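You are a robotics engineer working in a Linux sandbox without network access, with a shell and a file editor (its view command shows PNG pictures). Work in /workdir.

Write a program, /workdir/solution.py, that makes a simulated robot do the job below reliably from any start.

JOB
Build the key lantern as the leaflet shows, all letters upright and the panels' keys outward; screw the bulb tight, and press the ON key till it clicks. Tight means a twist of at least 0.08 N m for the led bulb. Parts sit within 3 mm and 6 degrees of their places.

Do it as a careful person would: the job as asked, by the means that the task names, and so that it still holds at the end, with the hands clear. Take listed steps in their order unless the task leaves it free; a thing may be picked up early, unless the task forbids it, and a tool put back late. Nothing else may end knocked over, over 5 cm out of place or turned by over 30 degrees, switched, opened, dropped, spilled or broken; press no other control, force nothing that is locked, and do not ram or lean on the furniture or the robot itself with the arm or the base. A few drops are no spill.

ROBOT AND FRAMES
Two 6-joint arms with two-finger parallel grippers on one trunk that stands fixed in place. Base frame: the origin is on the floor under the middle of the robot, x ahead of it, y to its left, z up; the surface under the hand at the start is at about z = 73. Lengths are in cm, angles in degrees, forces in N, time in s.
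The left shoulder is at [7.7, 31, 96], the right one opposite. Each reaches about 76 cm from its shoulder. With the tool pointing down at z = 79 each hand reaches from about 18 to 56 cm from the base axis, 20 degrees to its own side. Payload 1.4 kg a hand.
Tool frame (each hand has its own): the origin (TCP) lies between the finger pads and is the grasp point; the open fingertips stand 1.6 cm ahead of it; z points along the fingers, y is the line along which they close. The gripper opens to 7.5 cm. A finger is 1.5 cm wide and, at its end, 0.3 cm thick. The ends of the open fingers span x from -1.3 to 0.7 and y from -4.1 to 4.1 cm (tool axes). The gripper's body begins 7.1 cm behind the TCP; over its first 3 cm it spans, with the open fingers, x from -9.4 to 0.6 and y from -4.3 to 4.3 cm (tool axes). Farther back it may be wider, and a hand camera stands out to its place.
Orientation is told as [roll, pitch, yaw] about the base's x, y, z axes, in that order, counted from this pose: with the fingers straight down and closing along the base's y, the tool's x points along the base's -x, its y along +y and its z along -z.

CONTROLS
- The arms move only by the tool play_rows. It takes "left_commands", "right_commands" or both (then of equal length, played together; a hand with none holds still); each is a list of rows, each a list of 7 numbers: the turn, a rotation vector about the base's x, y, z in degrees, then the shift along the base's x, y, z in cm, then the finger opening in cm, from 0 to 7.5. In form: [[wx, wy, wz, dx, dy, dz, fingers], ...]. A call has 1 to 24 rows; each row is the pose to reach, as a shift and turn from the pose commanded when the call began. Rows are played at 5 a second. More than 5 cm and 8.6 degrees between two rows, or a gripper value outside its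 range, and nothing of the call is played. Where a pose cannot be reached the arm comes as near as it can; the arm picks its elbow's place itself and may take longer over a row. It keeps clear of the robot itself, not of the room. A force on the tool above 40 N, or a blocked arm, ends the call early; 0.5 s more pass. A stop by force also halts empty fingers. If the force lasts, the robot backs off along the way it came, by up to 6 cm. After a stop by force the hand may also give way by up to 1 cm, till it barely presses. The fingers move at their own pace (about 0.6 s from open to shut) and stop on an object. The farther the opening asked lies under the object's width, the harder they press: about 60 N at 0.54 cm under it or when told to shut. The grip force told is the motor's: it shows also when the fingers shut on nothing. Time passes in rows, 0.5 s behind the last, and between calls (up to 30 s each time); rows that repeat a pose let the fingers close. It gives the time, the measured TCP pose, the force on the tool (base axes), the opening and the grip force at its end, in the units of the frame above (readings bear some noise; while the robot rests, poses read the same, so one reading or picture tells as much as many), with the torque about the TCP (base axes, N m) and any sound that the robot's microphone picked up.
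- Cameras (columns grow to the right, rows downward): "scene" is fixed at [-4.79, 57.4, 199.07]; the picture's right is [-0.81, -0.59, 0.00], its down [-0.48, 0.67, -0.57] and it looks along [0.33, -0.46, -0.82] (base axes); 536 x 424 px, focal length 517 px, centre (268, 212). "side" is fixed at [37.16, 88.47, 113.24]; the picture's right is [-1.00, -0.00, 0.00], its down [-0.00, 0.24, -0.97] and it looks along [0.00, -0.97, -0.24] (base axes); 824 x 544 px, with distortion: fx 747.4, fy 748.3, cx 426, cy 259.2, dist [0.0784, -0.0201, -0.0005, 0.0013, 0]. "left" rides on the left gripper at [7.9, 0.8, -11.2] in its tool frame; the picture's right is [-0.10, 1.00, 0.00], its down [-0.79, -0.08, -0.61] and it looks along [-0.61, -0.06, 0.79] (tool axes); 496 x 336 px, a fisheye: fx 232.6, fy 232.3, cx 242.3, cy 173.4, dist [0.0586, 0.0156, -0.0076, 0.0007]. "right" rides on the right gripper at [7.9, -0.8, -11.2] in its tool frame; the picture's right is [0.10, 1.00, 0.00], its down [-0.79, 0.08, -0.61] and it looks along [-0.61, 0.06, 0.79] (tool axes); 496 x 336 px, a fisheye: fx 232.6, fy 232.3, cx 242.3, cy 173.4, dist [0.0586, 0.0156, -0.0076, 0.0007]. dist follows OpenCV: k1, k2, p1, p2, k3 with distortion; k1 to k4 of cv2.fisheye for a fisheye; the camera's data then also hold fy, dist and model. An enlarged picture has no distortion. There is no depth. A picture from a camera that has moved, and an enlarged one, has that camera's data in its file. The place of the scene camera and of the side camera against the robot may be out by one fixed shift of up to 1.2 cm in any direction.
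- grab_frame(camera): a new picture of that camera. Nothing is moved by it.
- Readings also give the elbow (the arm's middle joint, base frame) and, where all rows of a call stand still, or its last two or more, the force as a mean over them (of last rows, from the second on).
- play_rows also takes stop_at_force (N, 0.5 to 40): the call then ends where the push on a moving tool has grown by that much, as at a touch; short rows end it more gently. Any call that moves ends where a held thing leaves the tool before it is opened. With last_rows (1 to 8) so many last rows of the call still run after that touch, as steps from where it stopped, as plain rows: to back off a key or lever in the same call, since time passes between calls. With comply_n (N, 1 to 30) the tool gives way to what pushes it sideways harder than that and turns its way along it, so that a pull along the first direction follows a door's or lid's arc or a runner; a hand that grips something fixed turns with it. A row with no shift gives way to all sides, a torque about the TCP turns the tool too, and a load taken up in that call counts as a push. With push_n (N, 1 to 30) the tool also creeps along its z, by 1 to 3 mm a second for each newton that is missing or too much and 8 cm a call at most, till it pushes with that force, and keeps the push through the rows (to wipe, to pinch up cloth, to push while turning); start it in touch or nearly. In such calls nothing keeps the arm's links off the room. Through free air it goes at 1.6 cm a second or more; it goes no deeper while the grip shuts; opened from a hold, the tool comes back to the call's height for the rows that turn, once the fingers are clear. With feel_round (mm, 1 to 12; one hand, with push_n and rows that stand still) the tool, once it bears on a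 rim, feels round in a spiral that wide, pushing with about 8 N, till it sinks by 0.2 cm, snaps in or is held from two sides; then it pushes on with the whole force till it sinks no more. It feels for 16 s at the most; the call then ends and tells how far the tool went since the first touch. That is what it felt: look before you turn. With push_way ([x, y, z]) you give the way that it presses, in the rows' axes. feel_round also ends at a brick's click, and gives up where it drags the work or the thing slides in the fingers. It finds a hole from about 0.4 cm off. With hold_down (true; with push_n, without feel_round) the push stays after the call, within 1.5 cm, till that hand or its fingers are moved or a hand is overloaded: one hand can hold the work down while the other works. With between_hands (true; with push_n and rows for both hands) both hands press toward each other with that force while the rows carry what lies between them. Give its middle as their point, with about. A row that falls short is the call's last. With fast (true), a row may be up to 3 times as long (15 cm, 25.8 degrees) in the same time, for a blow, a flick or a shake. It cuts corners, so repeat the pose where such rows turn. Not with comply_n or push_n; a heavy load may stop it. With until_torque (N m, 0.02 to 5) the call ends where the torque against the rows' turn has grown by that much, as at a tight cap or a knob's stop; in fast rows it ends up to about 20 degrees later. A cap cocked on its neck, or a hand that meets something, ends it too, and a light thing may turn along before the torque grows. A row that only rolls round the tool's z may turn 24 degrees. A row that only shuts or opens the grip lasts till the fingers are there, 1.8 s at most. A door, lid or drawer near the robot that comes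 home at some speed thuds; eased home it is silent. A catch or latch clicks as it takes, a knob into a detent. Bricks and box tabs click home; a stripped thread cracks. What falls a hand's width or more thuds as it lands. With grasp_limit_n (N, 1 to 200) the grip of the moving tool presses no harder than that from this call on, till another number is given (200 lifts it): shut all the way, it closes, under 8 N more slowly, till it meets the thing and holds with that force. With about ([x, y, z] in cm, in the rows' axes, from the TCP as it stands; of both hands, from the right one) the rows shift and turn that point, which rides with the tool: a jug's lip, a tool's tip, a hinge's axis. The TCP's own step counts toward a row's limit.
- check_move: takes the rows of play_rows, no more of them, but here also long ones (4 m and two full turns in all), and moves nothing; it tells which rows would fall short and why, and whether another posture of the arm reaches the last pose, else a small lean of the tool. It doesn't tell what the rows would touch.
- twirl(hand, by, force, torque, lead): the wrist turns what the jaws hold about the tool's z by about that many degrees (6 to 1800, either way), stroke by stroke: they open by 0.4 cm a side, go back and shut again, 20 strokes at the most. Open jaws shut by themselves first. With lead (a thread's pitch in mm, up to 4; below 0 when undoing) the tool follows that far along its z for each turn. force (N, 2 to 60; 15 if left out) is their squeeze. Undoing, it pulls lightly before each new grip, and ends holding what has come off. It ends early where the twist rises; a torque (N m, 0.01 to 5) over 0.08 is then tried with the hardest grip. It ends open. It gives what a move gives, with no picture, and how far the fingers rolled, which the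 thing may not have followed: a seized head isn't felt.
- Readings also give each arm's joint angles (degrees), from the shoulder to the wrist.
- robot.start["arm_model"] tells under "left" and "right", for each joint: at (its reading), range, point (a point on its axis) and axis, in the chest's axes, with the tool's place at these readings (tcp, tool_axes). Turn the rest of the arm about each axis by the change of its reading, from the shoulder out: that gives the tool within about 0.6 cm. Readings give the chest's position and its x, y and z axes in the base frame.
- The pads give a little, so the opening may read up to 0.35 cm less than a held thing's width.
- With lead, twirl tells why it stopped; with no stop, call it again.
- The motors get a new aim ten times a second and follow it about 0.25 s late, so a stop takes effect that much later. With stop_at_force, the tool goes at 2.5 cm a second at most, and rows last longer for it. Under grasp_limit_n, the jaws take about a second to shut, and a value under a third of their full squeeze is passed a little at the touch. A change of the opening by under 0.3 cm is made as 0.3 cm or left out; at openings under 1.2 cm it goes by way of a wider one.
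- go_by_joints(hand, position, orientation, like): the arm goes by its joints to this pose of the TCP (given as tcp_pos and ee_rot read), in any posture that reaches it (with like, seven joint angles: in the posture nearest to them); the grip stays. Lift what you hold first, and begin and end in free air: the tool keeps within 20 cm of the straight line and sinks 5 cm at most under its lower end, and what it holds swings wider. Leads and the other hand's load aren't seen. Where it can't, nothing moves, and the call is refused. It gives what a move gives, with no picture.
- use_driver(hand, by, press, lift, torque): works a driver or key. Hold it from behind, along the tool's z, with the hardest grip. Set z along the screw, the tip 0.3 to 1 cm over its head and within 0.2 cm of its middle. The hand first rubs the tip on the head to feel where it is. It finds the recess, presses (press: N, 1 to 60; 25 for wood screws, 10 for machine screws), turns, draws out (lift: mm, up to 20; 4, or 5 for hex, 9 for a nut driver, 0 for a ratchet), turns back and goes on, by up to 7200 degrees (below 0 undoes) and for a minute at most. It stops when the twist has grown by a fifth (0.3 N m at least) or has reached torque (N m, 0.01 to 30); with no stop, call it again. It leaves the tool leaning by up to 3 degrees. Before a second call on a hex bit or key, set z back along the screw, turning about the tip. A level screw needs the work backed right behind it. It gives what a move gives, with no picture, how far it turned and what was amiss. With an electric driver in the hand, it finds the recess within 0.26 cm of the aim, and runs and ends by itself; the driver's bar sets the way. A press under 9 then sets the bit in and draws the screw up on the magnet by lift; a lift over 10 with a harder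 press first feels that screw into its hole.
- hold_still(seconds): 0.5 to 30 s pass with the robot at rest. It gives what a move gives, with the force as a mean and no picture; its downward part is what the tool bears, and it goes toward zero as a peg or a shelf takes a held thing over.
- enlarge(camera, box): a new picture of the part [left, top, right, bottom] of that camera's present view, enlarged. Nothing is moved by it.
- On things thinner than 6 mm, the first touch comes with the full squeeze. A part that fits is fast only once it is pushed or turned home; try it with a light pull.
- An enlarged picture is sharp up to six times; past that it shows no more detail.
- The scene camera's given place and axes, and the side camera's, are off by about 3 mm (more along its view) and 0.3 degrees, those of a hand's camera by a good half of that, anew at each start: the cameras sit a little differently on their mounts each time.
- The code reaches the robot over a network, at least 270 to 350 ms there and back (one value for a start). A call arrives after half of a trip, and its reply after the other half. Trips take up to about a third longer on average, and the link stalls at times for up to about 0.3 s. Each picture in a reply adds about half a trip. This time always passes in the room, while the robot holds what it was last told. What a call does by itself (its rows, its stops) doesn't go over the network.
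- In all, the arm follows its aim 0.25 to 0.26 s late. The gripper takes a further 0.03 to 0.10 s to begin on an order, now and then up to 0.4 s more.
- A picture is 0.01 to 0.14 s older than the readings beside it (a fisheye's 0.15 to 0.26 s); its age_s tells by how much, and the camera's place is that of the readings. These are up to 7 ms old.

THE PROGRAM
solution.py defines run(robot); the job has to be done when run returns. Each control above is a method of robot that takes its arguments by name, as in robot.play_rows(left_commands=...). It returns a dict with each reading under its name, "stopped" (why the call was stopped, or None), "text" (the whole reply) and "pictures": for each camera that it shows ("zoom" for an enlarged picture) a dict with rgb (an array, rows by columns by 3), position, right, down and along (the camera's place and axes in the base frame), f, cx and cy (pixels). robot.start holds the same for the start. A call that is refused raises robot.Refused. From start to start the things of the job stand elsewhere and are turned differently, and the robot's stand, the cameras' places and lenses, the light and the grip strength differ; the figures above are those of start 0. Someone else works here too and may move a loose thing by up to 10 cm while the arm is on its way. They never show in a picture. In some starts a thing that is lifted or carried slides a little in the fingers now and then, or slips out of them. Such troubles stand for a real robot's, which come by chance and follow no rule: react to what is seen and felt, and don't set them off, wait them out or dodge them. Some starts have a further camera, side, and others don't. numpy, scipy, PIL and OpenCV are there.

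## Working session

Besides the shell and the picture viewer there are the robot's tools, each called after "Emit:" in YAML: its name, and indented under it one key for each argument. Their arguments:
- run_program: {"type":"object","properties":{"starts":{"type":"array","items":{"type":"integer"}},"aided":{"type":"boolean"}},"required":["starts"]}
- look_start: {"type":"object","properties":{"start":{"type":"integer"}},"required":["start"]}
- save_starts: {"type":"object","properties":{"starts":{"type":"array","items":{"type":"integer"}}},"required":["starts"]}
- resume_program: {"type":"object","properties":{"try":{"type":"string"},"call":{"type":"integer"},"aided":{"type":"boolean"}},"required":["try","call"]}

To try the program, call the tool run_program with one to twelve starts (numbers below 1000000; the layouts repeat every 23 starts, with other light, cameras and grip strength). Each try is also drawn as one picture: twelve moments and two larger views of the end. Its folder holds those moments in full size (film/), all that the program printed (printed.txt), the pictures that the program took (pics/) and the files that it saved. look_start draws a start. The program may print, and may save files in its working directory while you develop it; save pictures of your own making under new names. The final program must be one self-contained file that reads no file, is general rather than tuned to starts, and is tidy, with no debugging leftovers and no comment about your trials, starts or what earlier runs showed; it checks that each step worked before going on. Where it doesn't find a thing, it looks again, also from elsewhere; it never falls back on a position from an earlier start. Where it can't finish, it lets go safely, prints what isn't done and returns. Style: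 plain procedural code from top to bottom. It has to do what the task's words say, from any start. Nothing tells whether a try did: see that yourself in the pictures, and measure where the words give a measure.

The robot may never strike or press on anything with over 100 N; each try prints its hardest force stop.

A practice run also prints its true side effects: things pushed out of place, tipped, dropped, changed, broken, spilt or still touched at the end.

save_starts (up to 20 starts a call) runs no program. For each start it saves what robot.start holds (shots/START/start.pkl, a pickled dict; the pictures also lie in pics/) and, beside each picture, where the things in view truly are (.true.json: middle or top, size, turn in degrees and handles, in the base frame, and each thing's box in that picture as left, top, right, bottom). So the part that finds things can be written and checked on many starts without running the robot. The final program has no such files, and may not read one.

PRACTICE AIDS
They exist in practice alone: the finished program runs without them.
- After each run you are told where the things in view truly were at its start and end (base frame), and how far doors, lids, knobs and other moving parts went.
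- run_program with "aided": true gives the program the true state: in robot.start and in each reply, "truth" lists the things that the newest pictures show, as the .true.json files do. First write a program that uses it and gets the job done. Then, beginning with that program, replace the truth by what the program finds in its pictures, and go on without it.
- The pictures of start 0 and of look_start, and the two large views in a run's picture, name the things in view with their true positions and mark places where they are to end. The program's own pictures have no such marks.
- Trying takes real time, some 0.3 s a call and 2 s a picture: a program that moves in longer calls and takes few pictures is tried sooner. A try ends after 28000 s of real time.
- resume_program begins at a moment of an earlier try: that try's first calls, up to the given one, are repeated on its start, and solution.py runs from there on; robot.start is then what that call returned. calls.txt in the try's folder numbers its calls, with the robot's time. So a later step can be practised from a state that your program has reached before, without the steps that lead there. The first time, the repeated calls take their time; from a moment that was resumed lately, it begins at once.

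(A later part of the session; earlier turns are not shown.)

```bash
cd /workdir; wc -l src/*; ls dev; ls runs | tail -20
```

```text
    97 src/10_geometry.py
   213 src/20_shapes.py
    77 src/30_kinematics.py
   134 src/40_belief.py
   294 src/50_motion.py
   244 src/60_vision.py
   314 src/70_finding.py
   232 src/80_planning.py
   352 src/90_skills.py
   136 src/95_job.py
  2093 total
018_start0.pkl
018_start23.pkl
__pycache__
a1.py
a2.py
a3.py
a4.py
a5.py
a6.py
a7.py
a8.py
a9.py
armerr.pkl
b1.py
b2.py
b3.py
build.py
c1.py
cols.pkl
dims.py
e1.py
ex.py
f1.py
f2.py
feas.py
feas2.py
feas3.py
ins.py
kin.py
l.sh
lib.py
main.py
mont.py
p1.py
p2.py
p3.py
p4.py
p5.py
p6.py
q1.py
q2.py
q3.py
q4.py
q5.py
r1.py
r2.py
r3.py
r4.py
r5.py
r6.py
r7.py
r8.py
r9.py
s1.py
s2.py
sub.py
sum.py
t.py
top.py
v.py
vis0.py
w.py
029_start1
029_start2
029_start5
029_start8
030_start5
031_start2
032_start115
032_start116
032_start117
032_start119
032_start120
032_start121
032_start122
032_start123
032_start124
032_start125
033_start138
033_start139
033_start142
033_start143
```

```bash
cd /workdir; cat src/10_geometry* src/20_shapes* src/30_kinematics*
```

```text
"""Builds the key lantern and presses its ON key.

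Lengths are in cm and angles in degrees. A pose is a 4 x 4 matrix, and a twist is a small turn (radians)
and shift. The hand cameras match edge models of the parts. One Kalman filter holds the parts' poses and
the errors of the arms, so every picture also calibrates the arm that took it.
"""
import itertools
from types import SimpleNamespace

import cv2
import numpy as np
from scipy.spatial import ConvexHull
from scipy.spatial.transform import Rotation

cv2.setNumThreads(1)
norm = np.linalg.norm
random = np.random.default_rng(0)
HANDS = ("left", "right")
OTHER = {"left": "right", "right": "left"}
TABLE = 73.0


class Trouble(Exception):
    """A step did not work."""


# ---------------------------------------------------------------- poses (all take arrays as well)

def shift(x=0.0, y=0.0, z=0.0):
    steps = np.stack(np.broadcast_arrays(x, y, z), -1)
    poses = np.tile(np.eye(4), steps.shape[:-1] + (1, 1))
    poses[..., :3, 3] = steps
    return poses


def turn(x=0.0, y=0.0, z=0.0):
    vectors = np.radians(np.stack(np.broadcast_arrays(x, y, z), -1))
    poses = np.tile(np.eye(4), vectors.shape[:-1] + (1, 1))
    poses[..., :3, :3] = Rotation.from_rotvec(vectors.reshape(-1, 3)).as_matrix().reshape(vectors.shape + (3,))
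    return poses


def turn_of(poses):
    """The rotation vectors of poses."""
    matrices = poses[..., :3, :3]
    return Rotation.from_matrix(matrices.reshape(-1, 3, 3)).as_rotvec(degrees=True).reshape(matrices.shape[:-1])


def inverse(poses):
    return np.linalg.inv(poses)


def products(*factors):
    """Every product of one pose from each factor."""
    result = np.eye(4)[None]
    for factor in factors:
        result = (result[:, None] @ np.reshape(factor, (1, -1, 4, 4))).reshape(-1, 4, 4)
    return result


def carry(poses, points):
    return np.asarray(points, float) @ np.swapaxes(poses[..., :3, :3], -1, -2) + poses[..., None, :3, 3]


def unit(vectors):
    return vectors / np.maximum(norm(vectors, axis=-1, keepdims=True), 1e-9)


def twisted(twist):
    return shift(*twist[3:]) @ turn(*np.degrees(twist[:3]))


def adjoint(pose):
    """Maps a twist in the pose's own frame to the frame that the pose is given in."""
    axes = pose[:3, :3]
    return np.block([[axes, np.zeros((3, 3))], [np.cross(pose[:3, 3], axes.T).T, axes]])


def yaw_of(pose):
    return np.degrees(np.arctan2(pose[1, 0] - pose[0, 1], pose[0, 0] + pose[1, 1]))


def tilt_of(poses):
    return np.degrees(np.arccos(np.clip(poses[..., 2, 2], -1, 1)))


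def between(start, end, shares):
    """Poses on the straight way from start to end."""
    shares = np.asarray(shares, float)
    poses = turn(*np.outer(turn_of(end @ inverse(start)), shares)) @ start
    poses[:, :3, 3] = start[:3, 3] + np.outer(shares, end[:3, 3] - start[:3, 3])
    return poses


QUARTERS = turn(z=[0, 90, 180, 270])
DOWN = turn(y=180)


# ---------------------------------------------------------------- shapes
# A shape holds lists of: lines (sharp edges), cones and balls (round outlines), hulls (what hides things),
# bounds (what a hand must not hit) and spots (points of a known colour).

def shape(*parts, **own):
    keys = ("lines", "cones", "balls", "hulls", "bounds", "spots")
    return {key: [item for part in parts + (own,) for item in part.get(key, [])] for key in keys}


def oblong(width, depth, z, x=0.0, y=0.0):
    return np.array([[x + a * width / 2, y + b * depth / 2, z] for a, b in ((1, 1), (-1, 1), (-1, -1), (1, -1))])


def square(side, z, x=0.0, y=0.0):
    return oblong(side, side, z, x, y)


def circle(radius, z, x=0.0, y=0.0, count=24):
    angles = np.linspace(0, 2 * np.pi, count, endpoint=False)
    return np.c_[x + radius * np.cos(angles), y + radius * np.sin(angles), np.full(count, z)]


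def wires(*rings):
    """The edges round each ring and from each ring to the next."""
    pairs = [(ring, np.roll(ring, 1, 0)) for ring in rings] + list(zip(rings, rings[1:]))
    return {"lines": [line for pair in pairs for line in np.stack(pair, 1)]}


def hull(*rings):
    return {"hulls": [np.unique(ConvexHull(np.concatenate(rings)).equations.round(6), axis=0)]}


def bound(*rings, rounded=False):
    low, high = np.concatenate(rings).min(0), np.concatenate(rings).max(0)
    half = (high - low) / 2
    return {"bounds": [np.r_[low + half, (0, 0, half[2], half[0]) if rounded else (*half, 0)]]}


def block(*rings):
    return shape(wires(*rings), hull(*rings), bound(*rings))


def lathe(*profile, x=0.0, y=0.0, rims=True):
    """A convex turned body from (radius, z) pairs."""
    rings = [circle(radius, z, x, y) for radius, z in profile]
    return shape(*[wires(ring) for ring in rings if rims], hull(*rings), bound(*rings, rounded=True),
                 cones=[(x, y, *low, *high) for low, high in zip(profile, profile[1:])])


def spots(colour, weight, *points):
    return {"spots": [(colour, weight, np.concatenate(points))]}


def around(ring, count=3):
    """Points spread along a ring's sides."""
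    return np.concatenate([ring + share * (np.roll(ring, 1, 0) - ring) for share in np.arange(count) / count])


def plinth_shape(width=14.0, depth=17.2, height=3.0, hole=1.06, bore=0.71, socket=1.3, socket_top=2.22,
                 collar=2.16, collar_top=0.8, chamfer=0.2, housing=1.5, housing_top=0.5, stem=0.5, stem_top=0.95):
    top = oblong(width, depth, 0, 0, -1.6)
    return shape(
        block(top - (0, 0, height), top), *[wires(square(hole, 0, x, y)) for x, y, _ in square(10, 0)],
        lathe((collar, 0), (collar, collar_top - chamfer), (collar - chamfer, collar_top)),
        lathe((socket, collar_top), (socket, socket_top)), wires(circle(bore, socket_top)),
        block(square(housing, 0, *SWITCH), square(housing, housing_top, *SWITCH)),
        block(square(stem, housing_top, *SWITCH), square(stem, stem_top, *SWITCH)),
        spots("walnut", 0.7, around(oblong(12.5, 15.5, 0, 0, -1.6), 5), around(square(7, 0))),
        spots("white", 0.3, circle(1, socket_top, count=8)),
        spots("walnut", -0.5, around(oblong(17, 20.2, -1.5, 0, -1.6), 5)))


def board_shape(width=25.0, depth=24.0, height=0.9):
    return shape(block(oblong(width, depth, -height), oblong(width, depth, 0)),
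                 spots("green", 1, around(oblong(23.5, 22.5, 0), 10)),
                 spots("green", -1, around(oblong(27, 26, 0), 10)))


def post_board_shape(length=21.0, width=2.8, height=2.1, y=8.73):
    rack = oblong(length, width, height, 0, y)
    return shape(board_shape(), block(rack * (1, 1, 0), rack), spots("green", -0.6, around(rack, 6)),
                 spots("green", 0.3, around(oblong(18, 3, 0, 0, 3), 5)))


def panel_board_shape(span=5.03, rail=0.74, length=18.9, height=3.0, x=7.5, y=-6.0, ring=1.6, bore=0.73, top=1.43):
    rails = [oblong(rail, length, height, -5 + side * span) for side in (-1, 1)]
    sheets = [oblong(7, 0, z, -5, row) for row in PANEL_ROWS for z in (9, 10.5)]
    return shape(board_shape(), *[block(rail * (1, 1, 0), rail) for rail in rails],
                 lathe((ring, 0), (ring, top), x=x, y=y), wires(circle(bore, top, x, y)),
                 spots("yellow", 0.7, *sheets), spots("green", -0.3, circle(1.2, top, x, y, 8)))


def post_shape(side=1.8, height=11.2, groove=0.49, floor=0.37, peg=0.71, peg_top=12.33, tip=0.35, chamfer=0.19,
               tenon=1.0, tenon_end=-2.0):
    """The origin is at the foot of the body, and the grooves face +x and +y."""
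    s, g, f = side / 2, groove / 2, floor
    section = np.array([(-s, -s, 0), (s, -s, 0), (s, -g, 0), (f, -g, 0), (f, g, 0), (s, g, 0), (s, s, 0),
                        (g, s, 0), (g, f, 0), (-g, f, 0), (-g, s, 0), (-s, s, 0)])
    pieces = [(-s, f, -s, f), (-s, s, -s, -g), (-s, -g, -s, s), (g, s, g, s)]
    return shape(
        wires(section, section + (0, 0, height)), bound(section, section + (0, 0, height)),
        *[hull(list(itertools.product(piece[:2], piece[2:], (0, height)))) for piece in pieces],
        block(square(peg, height), square(peg, peg_top - chamfer), square(tip, peg_top)),
        block(square(tenon - 2 * chamfer, tenon_end), square(tenon, tenon_end + chamfer), square(tenon, 0)),
        spots("beech", 1, np.outer(np.arange(-1, 12), (0, 0, 1))), spots("beech", -1, *[square(4.4, z) for z in (1, 5, 10)]))


def panel_shape(width=9.1, height=11.0, thick=0.41, pitch=1.92, row=1.71, key=1.745, face=1.325, rise=0.965):
    """The origin is at the middle of the lower edge, and the keys face -y."""
    keys = [carry(shift((i - 1.5) * pitch, -thick / 2, row + j * pitch) @ turn(x=90), [square(key, 0), square(face, rise)])
            for i in range(4) for j in range(4)]
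    return shape(block(oblong(width, thick, 0), oblong(width, thick, height)), bound(*np.concatenate(keys)),
                 *[shape(wires(*rings), hull(*rings)) for rings in keys],
                 spots("yellow", 1, around(oblong(8, 0, 9)), around(oblong(8, 0, 10.4)), np.linspace((-4.2, 0, 0.5), (4.2, 0, 0.5), 4)),
                 spots("yellow", -1, around(oblong(9, 0, 12)), [(x, 0, z) for x in (-5.5, 5.5) for z in (1, 5, 10)]))


def frame_shape(side=12.6, height=1.18, window=7.2, hole=0.78):
    bar = oblong(side, (side - window) / 2, 0, 0, (side + window) / 4)
    bars = [carry(quarter, [bar, bar + (0, 0, height)]) for quarter in QUARTERS]
    return shape(wires(square(side, 0), square(side, height)), wires(square(window, 0), square(window, height)),
                 *[wires(square(hole, height, x, y)) for x, y, _ in square(10, 0)],
                 *[shape(hull(*rings), bound(*rings)) for rings in bars],
                 spots("walnut", 1, around(square(11.5, height), 5), around(square(8.3, height), 4)),
                 spots("walnut", -0.5, around(square(4.5, 0.6))), spots("walnut", -0.5, around(square(15, 0.6), 5)))


def roof_shape(side=8.24, edge=0.34, top=7.63, height=0.67, plug=7.0, depth=0.7, stem=0.5, neck=1.5, knob=0.9, crown=2.6):
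    """The origin is under the plate, where it rests on the frame."""
    return shape(block(square(side, 0), square(side, edge), square(top, height)),
                 block(square(plug, -depth), square(plug, 0)), lathe((stem, height), (stem, neck)),
                 lathe((knob, neck), (knob, crown - 0.2), (knob - 0.2, crown)),
                 spots("beech", 0.5, around(square(6.8, height), 4), around(square(4, height))),
                 spots("brass", 0.5, circle(0.5, 2, count=8)), spots("beech", -0.4, around(square(10, 0), 4)),
                 spots("brass", -0.5, circle(2, 1, count=8)))


def tube_shape(outer=2.5, inner=2.2, height=8.0):
    """The origin is at the middle."""
    ends = (-height / 2, height / 2)
    return shape(lathe(*[(outer, z) for z in ends]), *[wires(circle(inner, z)) for z in ends],
                 spots("white", 1, *[circle(2.2, z, count=8) for z in (-3.6, -1.2, 1.2, 3.6)]),
                 spots("white", -0.8, *[circle(4.2, z, count=8) for z in (-5.2, 0, 5.2)]))


def bulb_shape(globe=1.75, waist=1.3, waist_z=-1.25, neck=0.72, neck_z=-2.48, base=0.66, base_z=-3.73, tip=0.3, end=-4.05):
    """The origin is at the middle of the globe, and the screw base points along -z."""
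    rings = [circle(globe * np.cos(angle), globe * np.sin(angle), count=10) for angle in np.linspace(-1.2, 1.2, 5)]
    return shape(hull(*rings), bound(*rings, rounded=True), {"balls": [globe]},
                 lathe((neck, neck_z), (waist, waist_z), rims=False), wires(circle(neck, neck_z)),
                 lathe((tip, end), (base, base_z), (base, neck_z), rims=False), wires(circle(base, base_z)),
                 spots("white", 0.7, circle(1.2, 0, count=8), circle(0.5, 1.1, count=4)),
                 spots("white", 0.3, circle(0.3, -2.3, count=4)),
                 spots("white", -1, circle(3, 0, count=8), circle(1.5, 2.7, count=4), circle(2, -3, count=4)))


def keycap_shape(side=1.75, waist=0.92, top=1.485, height=1.37, mouth=0.85, tall=0.643, o_x=-0.313, o_wide=0.617,
                 n_x=0.328, n_wide=0.516, pen=0.124):
    """The origin is at the middle of the underside, and the word ON stands upright along +y."""
    a, b, c = n_wide / 2, tall / 2, n_wide / 2 - pen
    letter_n = np.array([(-a, -b), (-c, -b), (-c, b - 0.2), (c, -b), (a, -b), (a, b), (c, b), (c, 0.2 - b), (-c, b), (-a, b)])
    letter_o = [circle(1, 0, count=12) * (o_wide / 2 - inset, b - inset, 0) + (o_x, 0, height) for inset in (0, pen)]
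    return shape(block(square(side, 0), square(side, waist), square(top, height)), wires(square(mouth, 0)),
                 *[wires(ring) for ring in letter_o],
                 wires(np.c_[letter_n + (n_x, 0), np.full(10, height)]),
                 spots("red", 1, square(1.3, 0.2), square(1.1, 0.9), around(square(0.6, 0.5))),
                 spots("red", -1, circle(2, 0.7, count=8), square(2, -0.9), square(2, 2.3)))


def leaflet_shape(width=42.0, length=29.7):
    """The origin is at the middle of the lower edge, and the print faces -y."""
    sheet, low = oblong(width, 0.2, 0, 0, 0.1), [(x, 0, z) for x in (-1, 1) for z in (1, 3, 5, 7, 9)]
    return shape(wires(np.r_[sheet[2:], sheet[:1:-1] + (0, 0, length)]), hull(sheet, sheet + (0, 0, length)),
                 bound(sheet, sheet + (0, 3, length)),
                 spots("white", 1, np.linspace((-20, 0, 0.6), (20, 0, 0.6), 14), np.multiply(low, (20.3, 1, 1))),
                 spots("white", -1, np.linspace((-20, -1, -0.5), (20, -1, -0.5), 14), np.multiply(low, (22, 1, 1))))


def hand_hulls(opening):
    """What the fingers and the palm hide, in the tool's frame."""
    x, z, thick = np.transpose([(0.75, 1.7, 0.4), (-0.55, 1.7, 0.4), (-1.4, 0.7, 0.6), (-4.8, -2.3, 1.9),
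                                (0.75, -4.5, 2.8), (-7, -4.5, 2.8)])
    inner = np.full(len(x), opening / 2 - 0.12)
    sides = [hull(np.c_[x, side * inner, z], np.c_[x, side * (opening / 2 + thick), z]) for side in (-1, 1)]
    return shape(*sides, hull(*[oblong(10.4, max(opening + 5.8, 8.8), z, -4.4) for z in (-3.9, -14)]))["hulls"]


SWITCH = (0.0, -8.5)
PANEL_ROWS = (-8.1, -2.7, 2.7, 8.1)
POSTS = [f"post {number}" for number in range(1, 5)]
PANELS = [f"panel {number}" for number in range(1, 5)]
SHAPES = {"plinth": plinth_shape(), "post board": post_board_shape(), "panel board": panel_board_shape(),
          "keycap": keycap_shape(), "bulb": bulb_shape(), "tube": tube_shape(), "frame": frame_shape(),
          "roof": roof_shape(), "leaflet": leaflet_shape(),
          **dict.fromkeys(POSTS, post_shape()), **dict.fromkeys(PANELS, panel_shape())}
SUPPORTS = ("plinth", "post board", "panel board")
STANDING = (*SUPPORTS, "leaflet")
LOOSE = ("keycap", "bulb", "tube", "frame", "roof")

# The ways a thing can rest on a level top, and by how many degrees it may be tilted out of them.
RESTS = {"plinth": ([shift(z=3.2)], 0.1), "post board": ([shift(z=0.9)], 0.1), "panel board": ([shift(z=0.9)], 0.1),
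         "leaflet": ([turn(x=-27)], 1), "frame": ([shift()], 3), "roof": ([shift(z=0.7), shift(z=2.2) @ turn(x=152)], 7),
         "keycap": ([shift(), shift(z=0.9) @ turn(x=90), shift(z=0.5) @ turn(x=35), shift(z=1.35) @ turn(x=180)], 9),
         "bulb": ([shift(z=1.75) @ turn(x=72), shift(z=4)], 12),
         "tube": ([shift(z=z) @ turn(x=tilt) for z, tilt in ((4, 0), (4.3, 30), (4, 60), (2.5, 90))], 10),
         **dict.fromkeys(POSTS, ([shift(z=0.9) @ turn(x=90)], 4)),
         **dict.fromkeys(PANELS, ([shift(z=0.2) @ turn(x=-90), shift(z=1.17) @ turn(x=90)], 6))}


def kind(name):
    return name.rstrip(" 1234")


# ---------------------------------------------------------------- the arms' build (the right mirrors the left)

LOWEST = np.array([-148, -88, 2, -88, 2, -118.0])
HIGHEST = np.array([173, 118, 175, 88, 178, 118.0])
UPPER_ARM, FOREARM, WRIST, TOOL = 26.4, (24.5, 6.0), 7.4, np.array([4.4, 0, 16.63])
SHOULDER = np.array([6, 30, 96.0])
STIFFNESS = np.array([80, 80, 80, 10, 10, 10.0])  # N m per radian
MIRROR = {"left": np.eye(4), "right": np.diag([1.0, -1, 1, 1])}


def links(hand, joints):
    """The poses of upper arm, forearm, wrist and tool."""
    q = np.moveaxis(np.asarray(joints, float), -1, 0)
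    upper = shift(*SHOULDER) @ turn(z=-q[0]) @ shift(2) @ turn(y=q[1])
    fore = upper @ shift(z=UPPER_ARM) @ turn(y=q[2] - 90)
    wrist = fore @ shift(FOREARM[0], 0, FOREARM[1]) @ turn(y=q[3] - 90)
    tool = wrist @ shift(z=-WRIST) @ turn(x=q[4] - 90) @ turn(z=q[5]) @ DOWN @ shift(*TOOL)
    return [MIRROR[hand] @ link @ MIRROR[hand] for link in (upper, fore, wrist, tool)]


def forward(hand, joints):
    return links(hand, joints)[-1]


def backward(hand, poses):
    """The joint angles for tool poses, and the room left before the arm is stretched (about in degrees)."""
    poses = MIRROR[hand] @ poses @ MIRROR[hand]
    axes = poses[..., :3, :3]
    x, y, z = np.moveaxis(poses[..., :3, 3] - axes @ TOOL - SHOULDER, -1, 0)
    heading = np.arctan2(y, x)
    cos, sin = np.cos(heading)[..., None], np.sin(heading)[..., None]
    ahead, aside = cos * axes[..., 0, :] + sin * axes[..., 1, :], cos * axes[..., 1, :] - sin * axes[..., 0, :]
    pitch = np.arctan2(-ahead[..., 2], -axes[..., 2, 2])
    out, up = np.hypot(x, y) - 2 + WRIST * np.sin(pitch), z + WRIST * np.cos(pitch)
    reach, fore = np.hypot(out, up), np.hypot(*FOREARM)
    bend = np.arccos(np.clip((reach ** 2 - UPPER_ARM ** 2 - fore ** 2) / (2 * UPPER_ARM * fore), -1, 1))
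    shoulder = np.arctan2(out, up) - np.arctan2(fore * np.sin(bend), UPPER_ARM + fore * np.cos(bend))
    elbow = bend + np.arctan2(FOREARM[1], FOREARM[0])
    joints = [-heading, shoulder, elbow, pitch + np.pi - shoulder - elbow, np.arccos(np.clip(-aside[..., 2], -1, 1)),
              np.arctan2(-aside[..., 0], aside[..., 1])]
    return np.degrees(np.stack(joints, -1)), 6 * (UPPER_ARM + fore - reach)


def jacobian(hand, joints):
    """The tool's twist in the base frame, about the base's origin, per degree of each joint."""
    poses = forward(hand, joints + np.r_[np.zeros((1, 6)), 0.001 * np.eye(6)])
    steps = poses[1:] @ inverse(poses[0])
    return np.c_[np.radians(turn_of(steps)), steps[:, :3, 3]].T / 0.001


def gravity(joints):
    """How the arm's weight loads each joint, roughly."""
    upper, fore, wrist = np.sin(np.radians(np.cumsum(joints[..., 1:4], -1) - (0, 13.8, 0))).T
    loads = np.zeros(np.shape(joints))
    loads[..., 3] = 0.15 * wrist * np.sin(np.radians(joints[..., 4]))
    loads[..., 2] = loads[..., 3] + 0.45 * fore
    loads[..., 1] = loads[..., 2] + 0.8 * upper
    return loads


# Balls that fill the arm, as (x, y, z, radius) in the frame of their link.
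FINGER_BALLS = np.array([(x, radius, z, radius) for z, radius, row in (
    (1.42, 0.18, (-0.28, 0.1, 0.48)), (0.8, 0.28, (-0.85, -0.25, 0.38)), (0, 0.38, (-1.5, -0.6, 0.28)),
    (-1, 0.6, (-2.3, -1.1, 0.05)), (-2.2, 0.87, (-3.3, -1.8, -0.2)), (-3.6, 1.15, (-5.5, -3, -0.5)),
    (-5, 1.35, (-8.2, -5.7, -3.2, -0.7))) for x in row])
LINK_BALLS = [np.array(balls, float) for balls in (
    [(0, 0, z, 5) for z in (12, 19, 26)],
    [(x, 0, 6, 4.5) for x in (4, 10, 16)] + [(21, 0, 3, 4.5)],
    [(0, 0, 0, 4.5), (0, 0, -7.4, 4), (4.5, 0, -7.4, 3.4), (7, 0, -7.4, 3.4), (0, 0, -4, 4)],
    [(x, y, -6.6, 1.35) for x in (-8.2, -5.7, -3.2, -0.7) for y in (-3.1, -1, 1, 3.1)]
    + [(-4.4, 0, -10, 3.3), (-4.4, 0, -13, 3.3), (-8.3, 0, -9, 1.8), (9, 0, -12.5, 2.6)]
    + [(x, 0, -12.3, 1.1) for x in (0, 2, 4, 6)])]


def hand_balls(opening):
    return np.concatenate(LINK_BALLS[3:] + [(FINGER_BALLS + (0, opening / 2, 0, 0)) * (1, side, 1, 1) for side in (-1, 1)])
```

```bash
cd /workdir; cat src/40_belief* src/50_motion*
```

```text
# ---------------------------------------------------------------- what the robot believes
# Each node has a pose on its parent (None is the room, and a hand's name its tool). The filter's state holds
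# a twist for each node and, for each arm, the errors of its joints (offset, sag under weight, slack) and
# a shift of the whole arm.

CAMERAS = {hand: f"{hand} camera" for hand in HANDS}
SLOTS = {hand: slice(21 * i, 21 * i + 21) for i, hand in enumerate(HANDS)}
SLOTS.update({name: slice(42 + 6 * i, 48 + 6 * i) for i, name in enumerate([*CAMERAS.values(), *SHAPES])})
SIZE = 42 + 6 * (len(SLOTS) - 2)
SLACK = np.array([0.17, 0.16, 0.16, 0.26, 0.24, 0.24])
BACKLASH = np.array([0.12, 0.08, 0.04, 0.02, 0.09, 0.07])

world = SimpleNamespace(robot=None, poses={}, parents={}, errors={}, covariance=None, arms={}, placed={}, notes={})


def joint_error(hand, joints):
    """What the true joint angles have over their readings, backlash aside."""
    offset, sag, slack = world.errors[hand][:18].reshape(3, 6)
    return offset + sag * gravity(joints) + slack


def joints_now(hand):
    arm = world.arms[hand]
    return arm.read + joint_error(hand, arm.read) - arm.side * BACKLASH


def base_of(hand):
    return shift(*world.errors[hand][18:])


def tool_at(hand, joints):
    return base_of(hand) @ forward(hand, joints)


def where(name):
    """The pose of a node or a tool in the base frame."""
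    if name is None:
        return np.eye(4)
    if name in HANDS:
        return tool_at(name, joints_now(name))
    return where(world.parents[name]) @ world.poses[name]


def sensitivity(name):
    """How the filter's state moves a node, as a twist in the base frame."""
    if name is not None and name not in HANDS:
        matrix = sensitivity(world.parents[name])
        matrix[:, SLOTS[name]] = adjoint(where(name))
        return matrix
    matrix = np.zeros((6, SIZE))
    if name in HANDS:
        moves = adjoint(base_of(name)) @ jacobian(name, joints_now(name))
        matrix[:, SLOTS[name]] = np.c_[moves, moves * gravity(world.arms[name].read), moves, np.eye(6)[:, 3:]]
    return matrix


def relative_sensitivity(name, other):
    """How the filter's state moves a node against another, as a twist in the node's own frame."""
    return adjoint(inverse(where(name))) @ (sensitivity(name) - sensitivity(other))


def correct(change):
    for hand in HANDS:
        world.errors[hand] = world.errors[hand] + change[SLOTS[hand]]
    for name in world.poses:
        world.poses[name] = world.poses[name] @ twisted(change[SLOTS[name]])


def observe(rows, misfit, noise):
    """Updates the filter with a linear measurement."""
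    gain = world.covariance @ rows.T @ np.linalg.inv(rows @ world.covariance @ rows.T + np.diag(np.square(noise)))
    world.covariance = world.covariance - gain @ rows @ world.covariance
    correct(gain @ misfit)


def loosen(name, angle, length, frame=None):
    """Adds doubt to a node's pose, about the axes of a frame (by default the base's axes at the node)."""
    pose = where(name)
    to_own = adjoint(inverse(pose) @ (shift(*pose[:3, 3]) if frame is None else frame))
    spread = np.r_[np.radians(angle) * np.ones(3), length * np.ones(3)]
    world.covariance[SLOTS[name], SLOTS[name]] += to_own * spread ** 2 @ to_own.T


def assume(name, parent, pose, angle, length, frame=None):
    """Starts a node afresh at a pose on its parent."""
    world.parents[name], world.poses[name] = parent, pose
    world.covariance[SLOTS[name], :] = world.covariance[:, SLOTS[name]] = 0
    loosen(name, angle, length, frame)


def forget(name):
    world.poses.pop(name, None)
    world.parents.pop(name, None)


def children(name):
    return [child for child in world.poses if world.parents[child] == name and child in SHAPES]


def known(name):
    return name is None or name in HANDS or name in world.poses and known(world.parents[name])


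def things():
    return [name for name in SHAPES if known(name)]


def middle_of(name):
    bounds = np.array(SHAPES[name]["bounds"])
    return carry(where(name), [(bounds[:, :3] + bounds[:, 3:6]).max(0) / 2 + (bounds[:, :3] - bounds[:, 3:6]).min(0) / 2])[0]


def size_of(name):
    """The radius of a ball round a thing."""
    return norm(carry(where(name), skin(SHAPES[name]["bounds"])) - middle_of(name), axis=1).max()


def snapshot():
    return dict(world.poses), dict(world.parents), dict(world.errors), world.covariance.copy()


def restore(saved):
    world.poses, world.parents, world.errors, world.covariance = (item.copy() for item in saved)


def renew_slack(hand, travel):
    """A joint that has travelled takes up its slack anew."""
    kept = np.exp(-travel / 12)
    world.errors[hand] = world.errors[hand] * np.r_[np.ones(12), kept, np.ones(3)]
    scale, index = np.ones(SIZE), np.arange(SIZE)[SLOTS[hand]][12:18]
    scale[index] = kept
    world.covariance *= np.outer(scale, scale)
    world.covariance[index, index] += (1 - kept ** 2) * SLACK ** 2

# ---------------------------------------------------------------- keeping clear

ROOM = [(shift(), (60, 0, TABLE - 10, 45, 100, 10, 0)), (shift(), (-2, 0, 45, 15, 45, 46, 0))]


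def load_of(hand):
    """The things that move with a hand."""
    held = children(hand)
    return held + [child for name in held for child in children(name)]


def arm_balls(hand, joints, opening):
    groups = LINK_BALLS[:3] + [hand_balls(opening)]
    centres = [carry(base_of(hand) @ link, balls[:, :3]) for link, balls in zip(links(hand, joints), groups)]
    return np.concatenate(centres, -2), np.concatenate(groups)[:, 3]


def obstacles(hand, skip=()):
    """All that an arm must not hit: the room, the things and the other arm (with no hand given, neither arm)."""
    items = ROOM + world.notes["unseen"]
    for name in things():
        if name not in skip and not (hand and name in load_of(hand)):
            items += [(where(name), bounds) for bounds in SHAPES[name]["bounds"]]
    if hand:
        other = OTHER[hand]
        centres, radii = arm_balls(other, joints_now(other), world.arms[other].width)
        items += [(shift(), (*centre, 0, 0, radius + 3, radius + 3)) for centre, radius in zip(centres, radii) if radius > 1.3]
    return scene_of(items)


def scene_of(items):
    frames, bounds = (np.array(column, float) for column in zip(*items))
    return inverse(frames @ shift(*bounds[:, :3].T)), bounds[:, 3:]


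def gaps(points, frame, size):
    """How far points lie outside one bound."""
    over = np.abs(points @ frame[:3, :3].T + frame[:3, 3]) - size[:3]
    x, y, z = np.moveaxis(over, -1, 0)
    flat = np.hypot(np.maximum(x, 0), np.maximum(y, 0)) + np.minimum(np.maximum(x, y), 0) - size[3]
    return np.hypot(np.maximum(flat, 0), np.maximum(z, 0)) + np.minimum(np.maximum(flat, z), 0)


def clearance(centres, radii, scene, enough=4.0):
    """The least gap between balls (last axis but one) and a scene, up to a gap that is enough."""
    shape, centres = centres.shape[:-1], centres.reshape(-1, 3)
    least, radii = np.full(len(centres), enough), np.broadcast_to(radii, shape).ravel()
    lowest = centres[:, 2] - radii - enough
    for frame, size in zip(*scene):
        middle = -frame[:3, 3] @ frame[:3, :3]
        extent = (size[:3] + (size[3], size[3], 0)) @ np.abs(frame[:3, :3])
        near = np.flatnonzero(lowest < middle[2] + extent[2])
        for axis in (1, 0):
            near = near[np.abs(centres[near, axis] - middle[axis]) < extent[axis] + enough + radii[near]]
        least[near] = np.minimum(least[near], gaps(centres[near], frame, size) - radii[near])
    return least.reshape(shape).min(-1)


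def skin(bounds):
    """Points on some bounds."""
    points = []
    for x, y, z, a, b, c, radius in bounds:
        for level in np.linspace(z - c, z + c, 2 + int(c)):
            points.append(circle(radius + a, level, x, y, 8) if radius else around(oblong(2 * a, 2 * b, level, x, y), 1 + int(max(a, b))))
    return np.concatenate(points)


def room_for(hand, joints, scene, opening, load=None):
    """The clearance of an arm in each posture, with a load given as points in the tool's frame."""
    centres, radii = arm_balls(hand, joints, opening)
    if load is not None:
        centres = np.concatenate([centres, carry(tool_at(hand, joints), load)], -2)
        radii = np.r_[radii, np.zeros(len(load))]
    return clearance(centres, radii, scene)


def reach(hand, poses):
    """The true joint angles for tool poses, and their margin to the arm's limits."""
    joints, stretch = backward(hand, inverse(base_of(hand)) @ poses)
    read = joints - world.errors[hand][:6]
    return joints, np.minimum(np.minimum(read - LOWEST, HIGHEST - read).min(-1), stretch)


# ---------------------------------------------------------------- moving the arms

FRICTION = np.array([0.38, 1.2, 0.85, 0.85, 0.72, 0.75])
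WEIGHTS = {"plinth": 4.5, "keycap": 0, "bulb": 0.15, "tube": 0.4, "post": 0.2, "panel": 0.6, "frame": 0.8, "roof": 0.7}


def read_pose(reply, hand):
    axes = Rotation.from_euler("xyz", reply[f"{hand}_ee_rot"], degrees=True).as_matrix()
    pose = shift(*reply[f"{hand}_tcp_pos"])
    pose[:3, :3] = axes
    return pose @ DOWN


def read_joints(reply, hand):
    return (backward(hand, read_pose(reply, hand))[0] + np.delete(reply[f"{hand}_joint angles"], 2)) / 2


def take_readings(reply):
    for hand, arm in world.arms.items():
        joints = read_joints(reply, hand)
        renew_slack(hand, np.maximum(np.abs(joints - arm.read) - 0.1, 0))
        arm.read, arm.width = joints, reply[f"{hand}_gripper_width"]
    world.notes["reply"] = reply
    world.notes["heard"] += "".join(line for line in reply["text"].splitlines() if line.startswith("heard"))
    return reply["stopped"]


def take_charge(hand):
    """Makes the commanded pose known again, by commanding the pose that the arm is in."""
    arm = world.arms[hand]
    arm.aim = np.clip(arm.read, LOWEST + 1, HIGHEST - 1)
    pose = forward(hand, arm.aim)
    angles = Rotation.from_matrix((pose @ DOWN)[:3, :3]).as_euler("xyz", degrees=True)
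    try:
        take_readings(world.robot.go_by_joints(hand=hand, position=pose[:3, 3].tolist(), orientation=angles.tolist()))
    except world.robot.Refused:
        pass


def spaced(hand, corners, length, angle):
    """Postures along a way through corner postures, with steps no longer than given."""
    path = []
    for start, end in zip(corners, corners[1:]):
        poses = forward(hand, np.linspace(start, end, 7))
        far = norm(np.diff(poses[:, :3, 3], axis=0), axis=1).max() / length
        turned = norm(turn_of(poses[1:] @ inverse(poses[:-1])), axis=1).max() / angle
        path += list(np.linspace(start, end, 2 + int(6 * max(far, turned)))[1:])


def play(hand, aims, opening=None, **options):
    """Commands joint angles, one set a row. Returns why the arm stopped early, if it did."""
    arm = world.arms[hand]
    arm.opening = arm.opening if opening is None else float(np.clip(opening, 0, 7.5))
    path = [arm.aim]
    for aim in np.clip(aims, LOWEST + 0.5, HIGHEST - 0.5):
        path += list(spaced(hand, [path[-1], aim], 4.9, 8.4))
    for first in range(1, len(path), 24):
        start, poses = forward(hand, arm.aim), forward(hand, path[first:first + 24])
        rows = np.c_[turn_of(poses @ inverse(start)), poses[:, :3, 3] - start[:3, 3], np.full(len(poses), arm.opening)]
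        stopped = take_readings(world.robot.play_rows(**{f"{hand}_commands": rows.tolist()}, **options))
        arm.aim = path[first:first + 24][-1]
        if stopped:
            take_charge(hand)
            return stopped
    return None


def aims_for(hand, path):
    """The commands that take the true joints along a path: ahead of it by each moving joint's friction."""
    arm = world.arms[hand]
    path = np.asarray(path, float)
    aims, push, last = [], np.zeros(6), joints_now(hand)
    for joints in path:
        moving = np.abs(joints - last) > 0.12
        push, last = np.where(moving, np.sign(joints - last), push), np.where(moving, joints, last)
        arm.side = np.where(push == 0, arm.side, push)
        lag = np.where(push > 0, arm.lag[0], np.where(push < 0, arm.lag[1], arm.lag.mean(0)))
        aims.append(joints - joint_error(hand, joints) + arm.side * BACKLASH + lag)
    return np.array(aims)


def give(hand, joints, force, point):
    """How far each joint gives while the tool exerts a force at a point."""
    moves = jacobian(hand, joints)
    return np.degrees(np.degrees(force @ (moves[3:] + np.cross(moves[:3].T, point).T)) / 100 / STIFFNESS)


def bearing(hand, joints):
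    """How far each joint gives under what the hand holds."""
    return sum((give(hand, joints, np.array([0, 0, WEIGHTS[kind(name)]]), carry(
        tool_at(hand, joints) @ inverse(where(hand)), [middle_of(name)])[0]) for name in children(hand)), np.zeros(6))


def drive(hand, path, opening=None, learn=False):
    """Moves along a path of true joint angles in free air. Slow moves teach the joints' friction."""
    arm, asked = world.arms[hand], np.abs(path[-1] - joints_now(hand))
    loads = np.linspace(bearing(hand, path[0]), bearing(hand, path[-1]), len(path))
    stopped = play(hand, aims_for(hand, path) + loads, opening)
    if stopped:
        raise Trouble(f"the {hand} arm was stopped: {stopped}")
    short = arm.side * (path[-1] - joints_now(hand))
    for joint in np.flatnonzero(learn & (asked > 0.3)):
        side, way = arm.side[joint], int(arm.side[joint] < 0)
        lag = side * arm.lag[way, joint] + 0.8 * short[joint] - 0.5 * np.clip(short[joint], -0.35, 0.35)
        arm.lag[way, joint] = side * np.clip(lag, 0.3 * FRICTION[joint], 3 * FRICTION[joint])


def raised(hand, joints, count=120):
    """A posture, and random postures above and behind it."""
    pose, heading = tool_at(hand, joints), turn(z=(1 if hand == "right" else -1) * joints[0])
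    up, back, pitch = (random.uniform(0, 1, (count, 3)) * random.uniform(0, 1, (count, 1)) * (24, 16, 40)).T
    poses = shift(*pose[:3, 3]) @ heading @ shift(-back, 0, up) @ turn(y=-pitch) @ inverse(heading) @ shift(*-pose[:3, 3]) @ pose
    found, margin = reach(hand, poses)
    return np.r_[[joints], found[margin > 2]]


def travel(hand, goal, opening=None):
    """Takes an arm and its load to a posture by a way that keeps clear of everything. Empty fingers move half way."""
    arm, start, scene = world.arms[hand], joints_now(hand), obstacles(hand)
    load = [carry(inverse(where(hand)) @ where(name), skin(SHAPES[name]["bounds"])) for name in load_of(hand)]
    load, opening = (np.concatenate(load), None) if load else (None, opening)
    widths = (arm.width, arm.width if opening is None else opening)
    firsts, lasts = raised(hand, start), raised(hand, goal)
    ways = [(start, start, goal, goal)]
    ways += [(start, firsts[random.integers(len(firsts))], lasts[random.integers(len(lasts))], goal) for _ in range(250)]
    ways.sort(key=lambda way: np.abs(np.diff(way, axis=0) * (1, 1, 1, 0.7, 0.7, 0.5)).max(1).sum())
    ends = [room_for(hand, joints, scene, width, load) for joints, width in zip((start, goal), widths)]
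    best = (-np.inf, None)
    for way in ways[:20] + ways[20::4]:
        way = [corner for corner, before in zip(way, (None,) + way) if before is None or (corner != before).any()]
        path = spaced(hand, way, 1.5, 5)
        steps, half = np.arange(1, len(path) + 1), len(path) // 2
        wanted = np.minimum(np.minimum(ends[0] + 0.3 * steps - 0.4, ends[1] + 0.3 * steps[::-1] - 0.4), 3)
        spare = min((room_for(hand, path[part], scene, width, load) - wanted[part]).min()
                    for part, width in zip((slice(half + 1), slice(half, None)), widths))
        best = max(best, (spare, way), key=lambda item: item[0])
        if spare >= 0:
            break
    if best[0] < -2:
        raise Trouble(f"no clear way for the {hand} arm")
    legs = [spaced(hand, leg, 4.2, 7.3) for leg in zip(best[1], best[1][1:])]
    path = np.concatenate([np.r_[leg, leg[-1:]] for leg in legs])
    half = len(path) // 2 * (abs(widths[0] - widths[1]) > 0.3)
    if half:
        drive(hand, path[:half])
    drive(hand, path[half:], opening)


def straight(hand, pose, step=1.0, opening=None):
    """Moves the tool to a pose in a straight line."""
    now = where(hand)
    count = 2 + int(max(norm(pose[:3, 3] - now[:3, 3]) / step, norm(turn_of(pose @ inverse(now))) / (3 * step)))
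    shares = np.arange(1, count + 1) / count
    path, margin = reach(hand, between(now, pose, 1 - (1 - shares) ** 1.4))
    if margin.min() < 0:
        raise Trouble(f"the {hand} arm cannot reach")
    drive(hand, path, opening, learn=step <= 1)


def settle(hand, pose, tolerance=0.2):
    """Goes straight to a pose, and on until the readings agree."""
    for _ in range(3):
        straight(hand, pose)
        if norm(where(hand)[:3, 3] - pose[:3, 3]) < tolerance:
            break


def fingers(hand, opening, force=200):
    """Moves the fingers alone, with the arm relaxed. Returns their opening."""
    arm = world.arms[hand]
    play(hand, [arm.read + arm.lag.mean(0)] * 4, opening, grasp_limit_n=force)
    return arm.width


def camera_pose(picture):
    pose = shift(*picture["position"])
    pose[:3, :3] = Rotation.from_matrix(np.array([picture[key] for key in ("right", "down", "along")]).T).as_matrix()
    return pose


def station(hand, far, bearing, pitch, height=98.0):
    """A posture above the table from which the camera looks down and outward."""
    pose = shift(*SHOULDER[:2], height) @ turn(z=bearing) @ shift(far) @ turn(y=-pitch) @ DOWN
    return reach(hand, MIRROR[hand] @ pose @ MIRROR[hand])[0]


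def first_doubt(hand):
    """The covariance of an arm's errors. They leave the tool's position nearly right in the middle of its range."""
    joints = station(hand, 40, -10, 0, 80)
    moves = (adjoint(shift(*-forward(hand, joints)[:3, 3])) @ jacobian(hand, joints))[3:]
    ties = np.eye(21)
    ties[18:, :12] = -np.c_[moves, moves * gravity(joints)]
    spread = np.r_[0.7, 0.7, 0.7, 3, 3, 3, np.full(6, 0.7), SLACK, np.full(3, 0.4)]
    return ties * spread ** 2 @ ties.T


def wake_up(robot):
    world.robot, world.covariance = robot, np.zeros((SIZE, SIZE))
    world.notes.update(unseen=[], heard="")
    for hand in HANDS:
        joints, lens = read_joints(robot.start, hand), robot.start["pictures"][hand]
        mount = inverse(forward(hand, joints)) @ camera_pose(lens)
        world.arms[hand] = SimpleNamespace(read=joints, aim=joints, side=np.zeros(6), lag=np.array([FRICTION, -FRICTION]),
                                           opening=7.5, width=7.5, mount=mount, lens=lens, table=BRIGHT_TABLE)
        world.errors[hand] = np.zeros(21)
        world.covariance[SLOTS[hand], SLOTS[hand]] = first_doubt(hand)
        assume(CAMERAS[hand], hand, mount, 0.25, 0.16)
    for hand in HANDS:
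        take_charge(hand)
```

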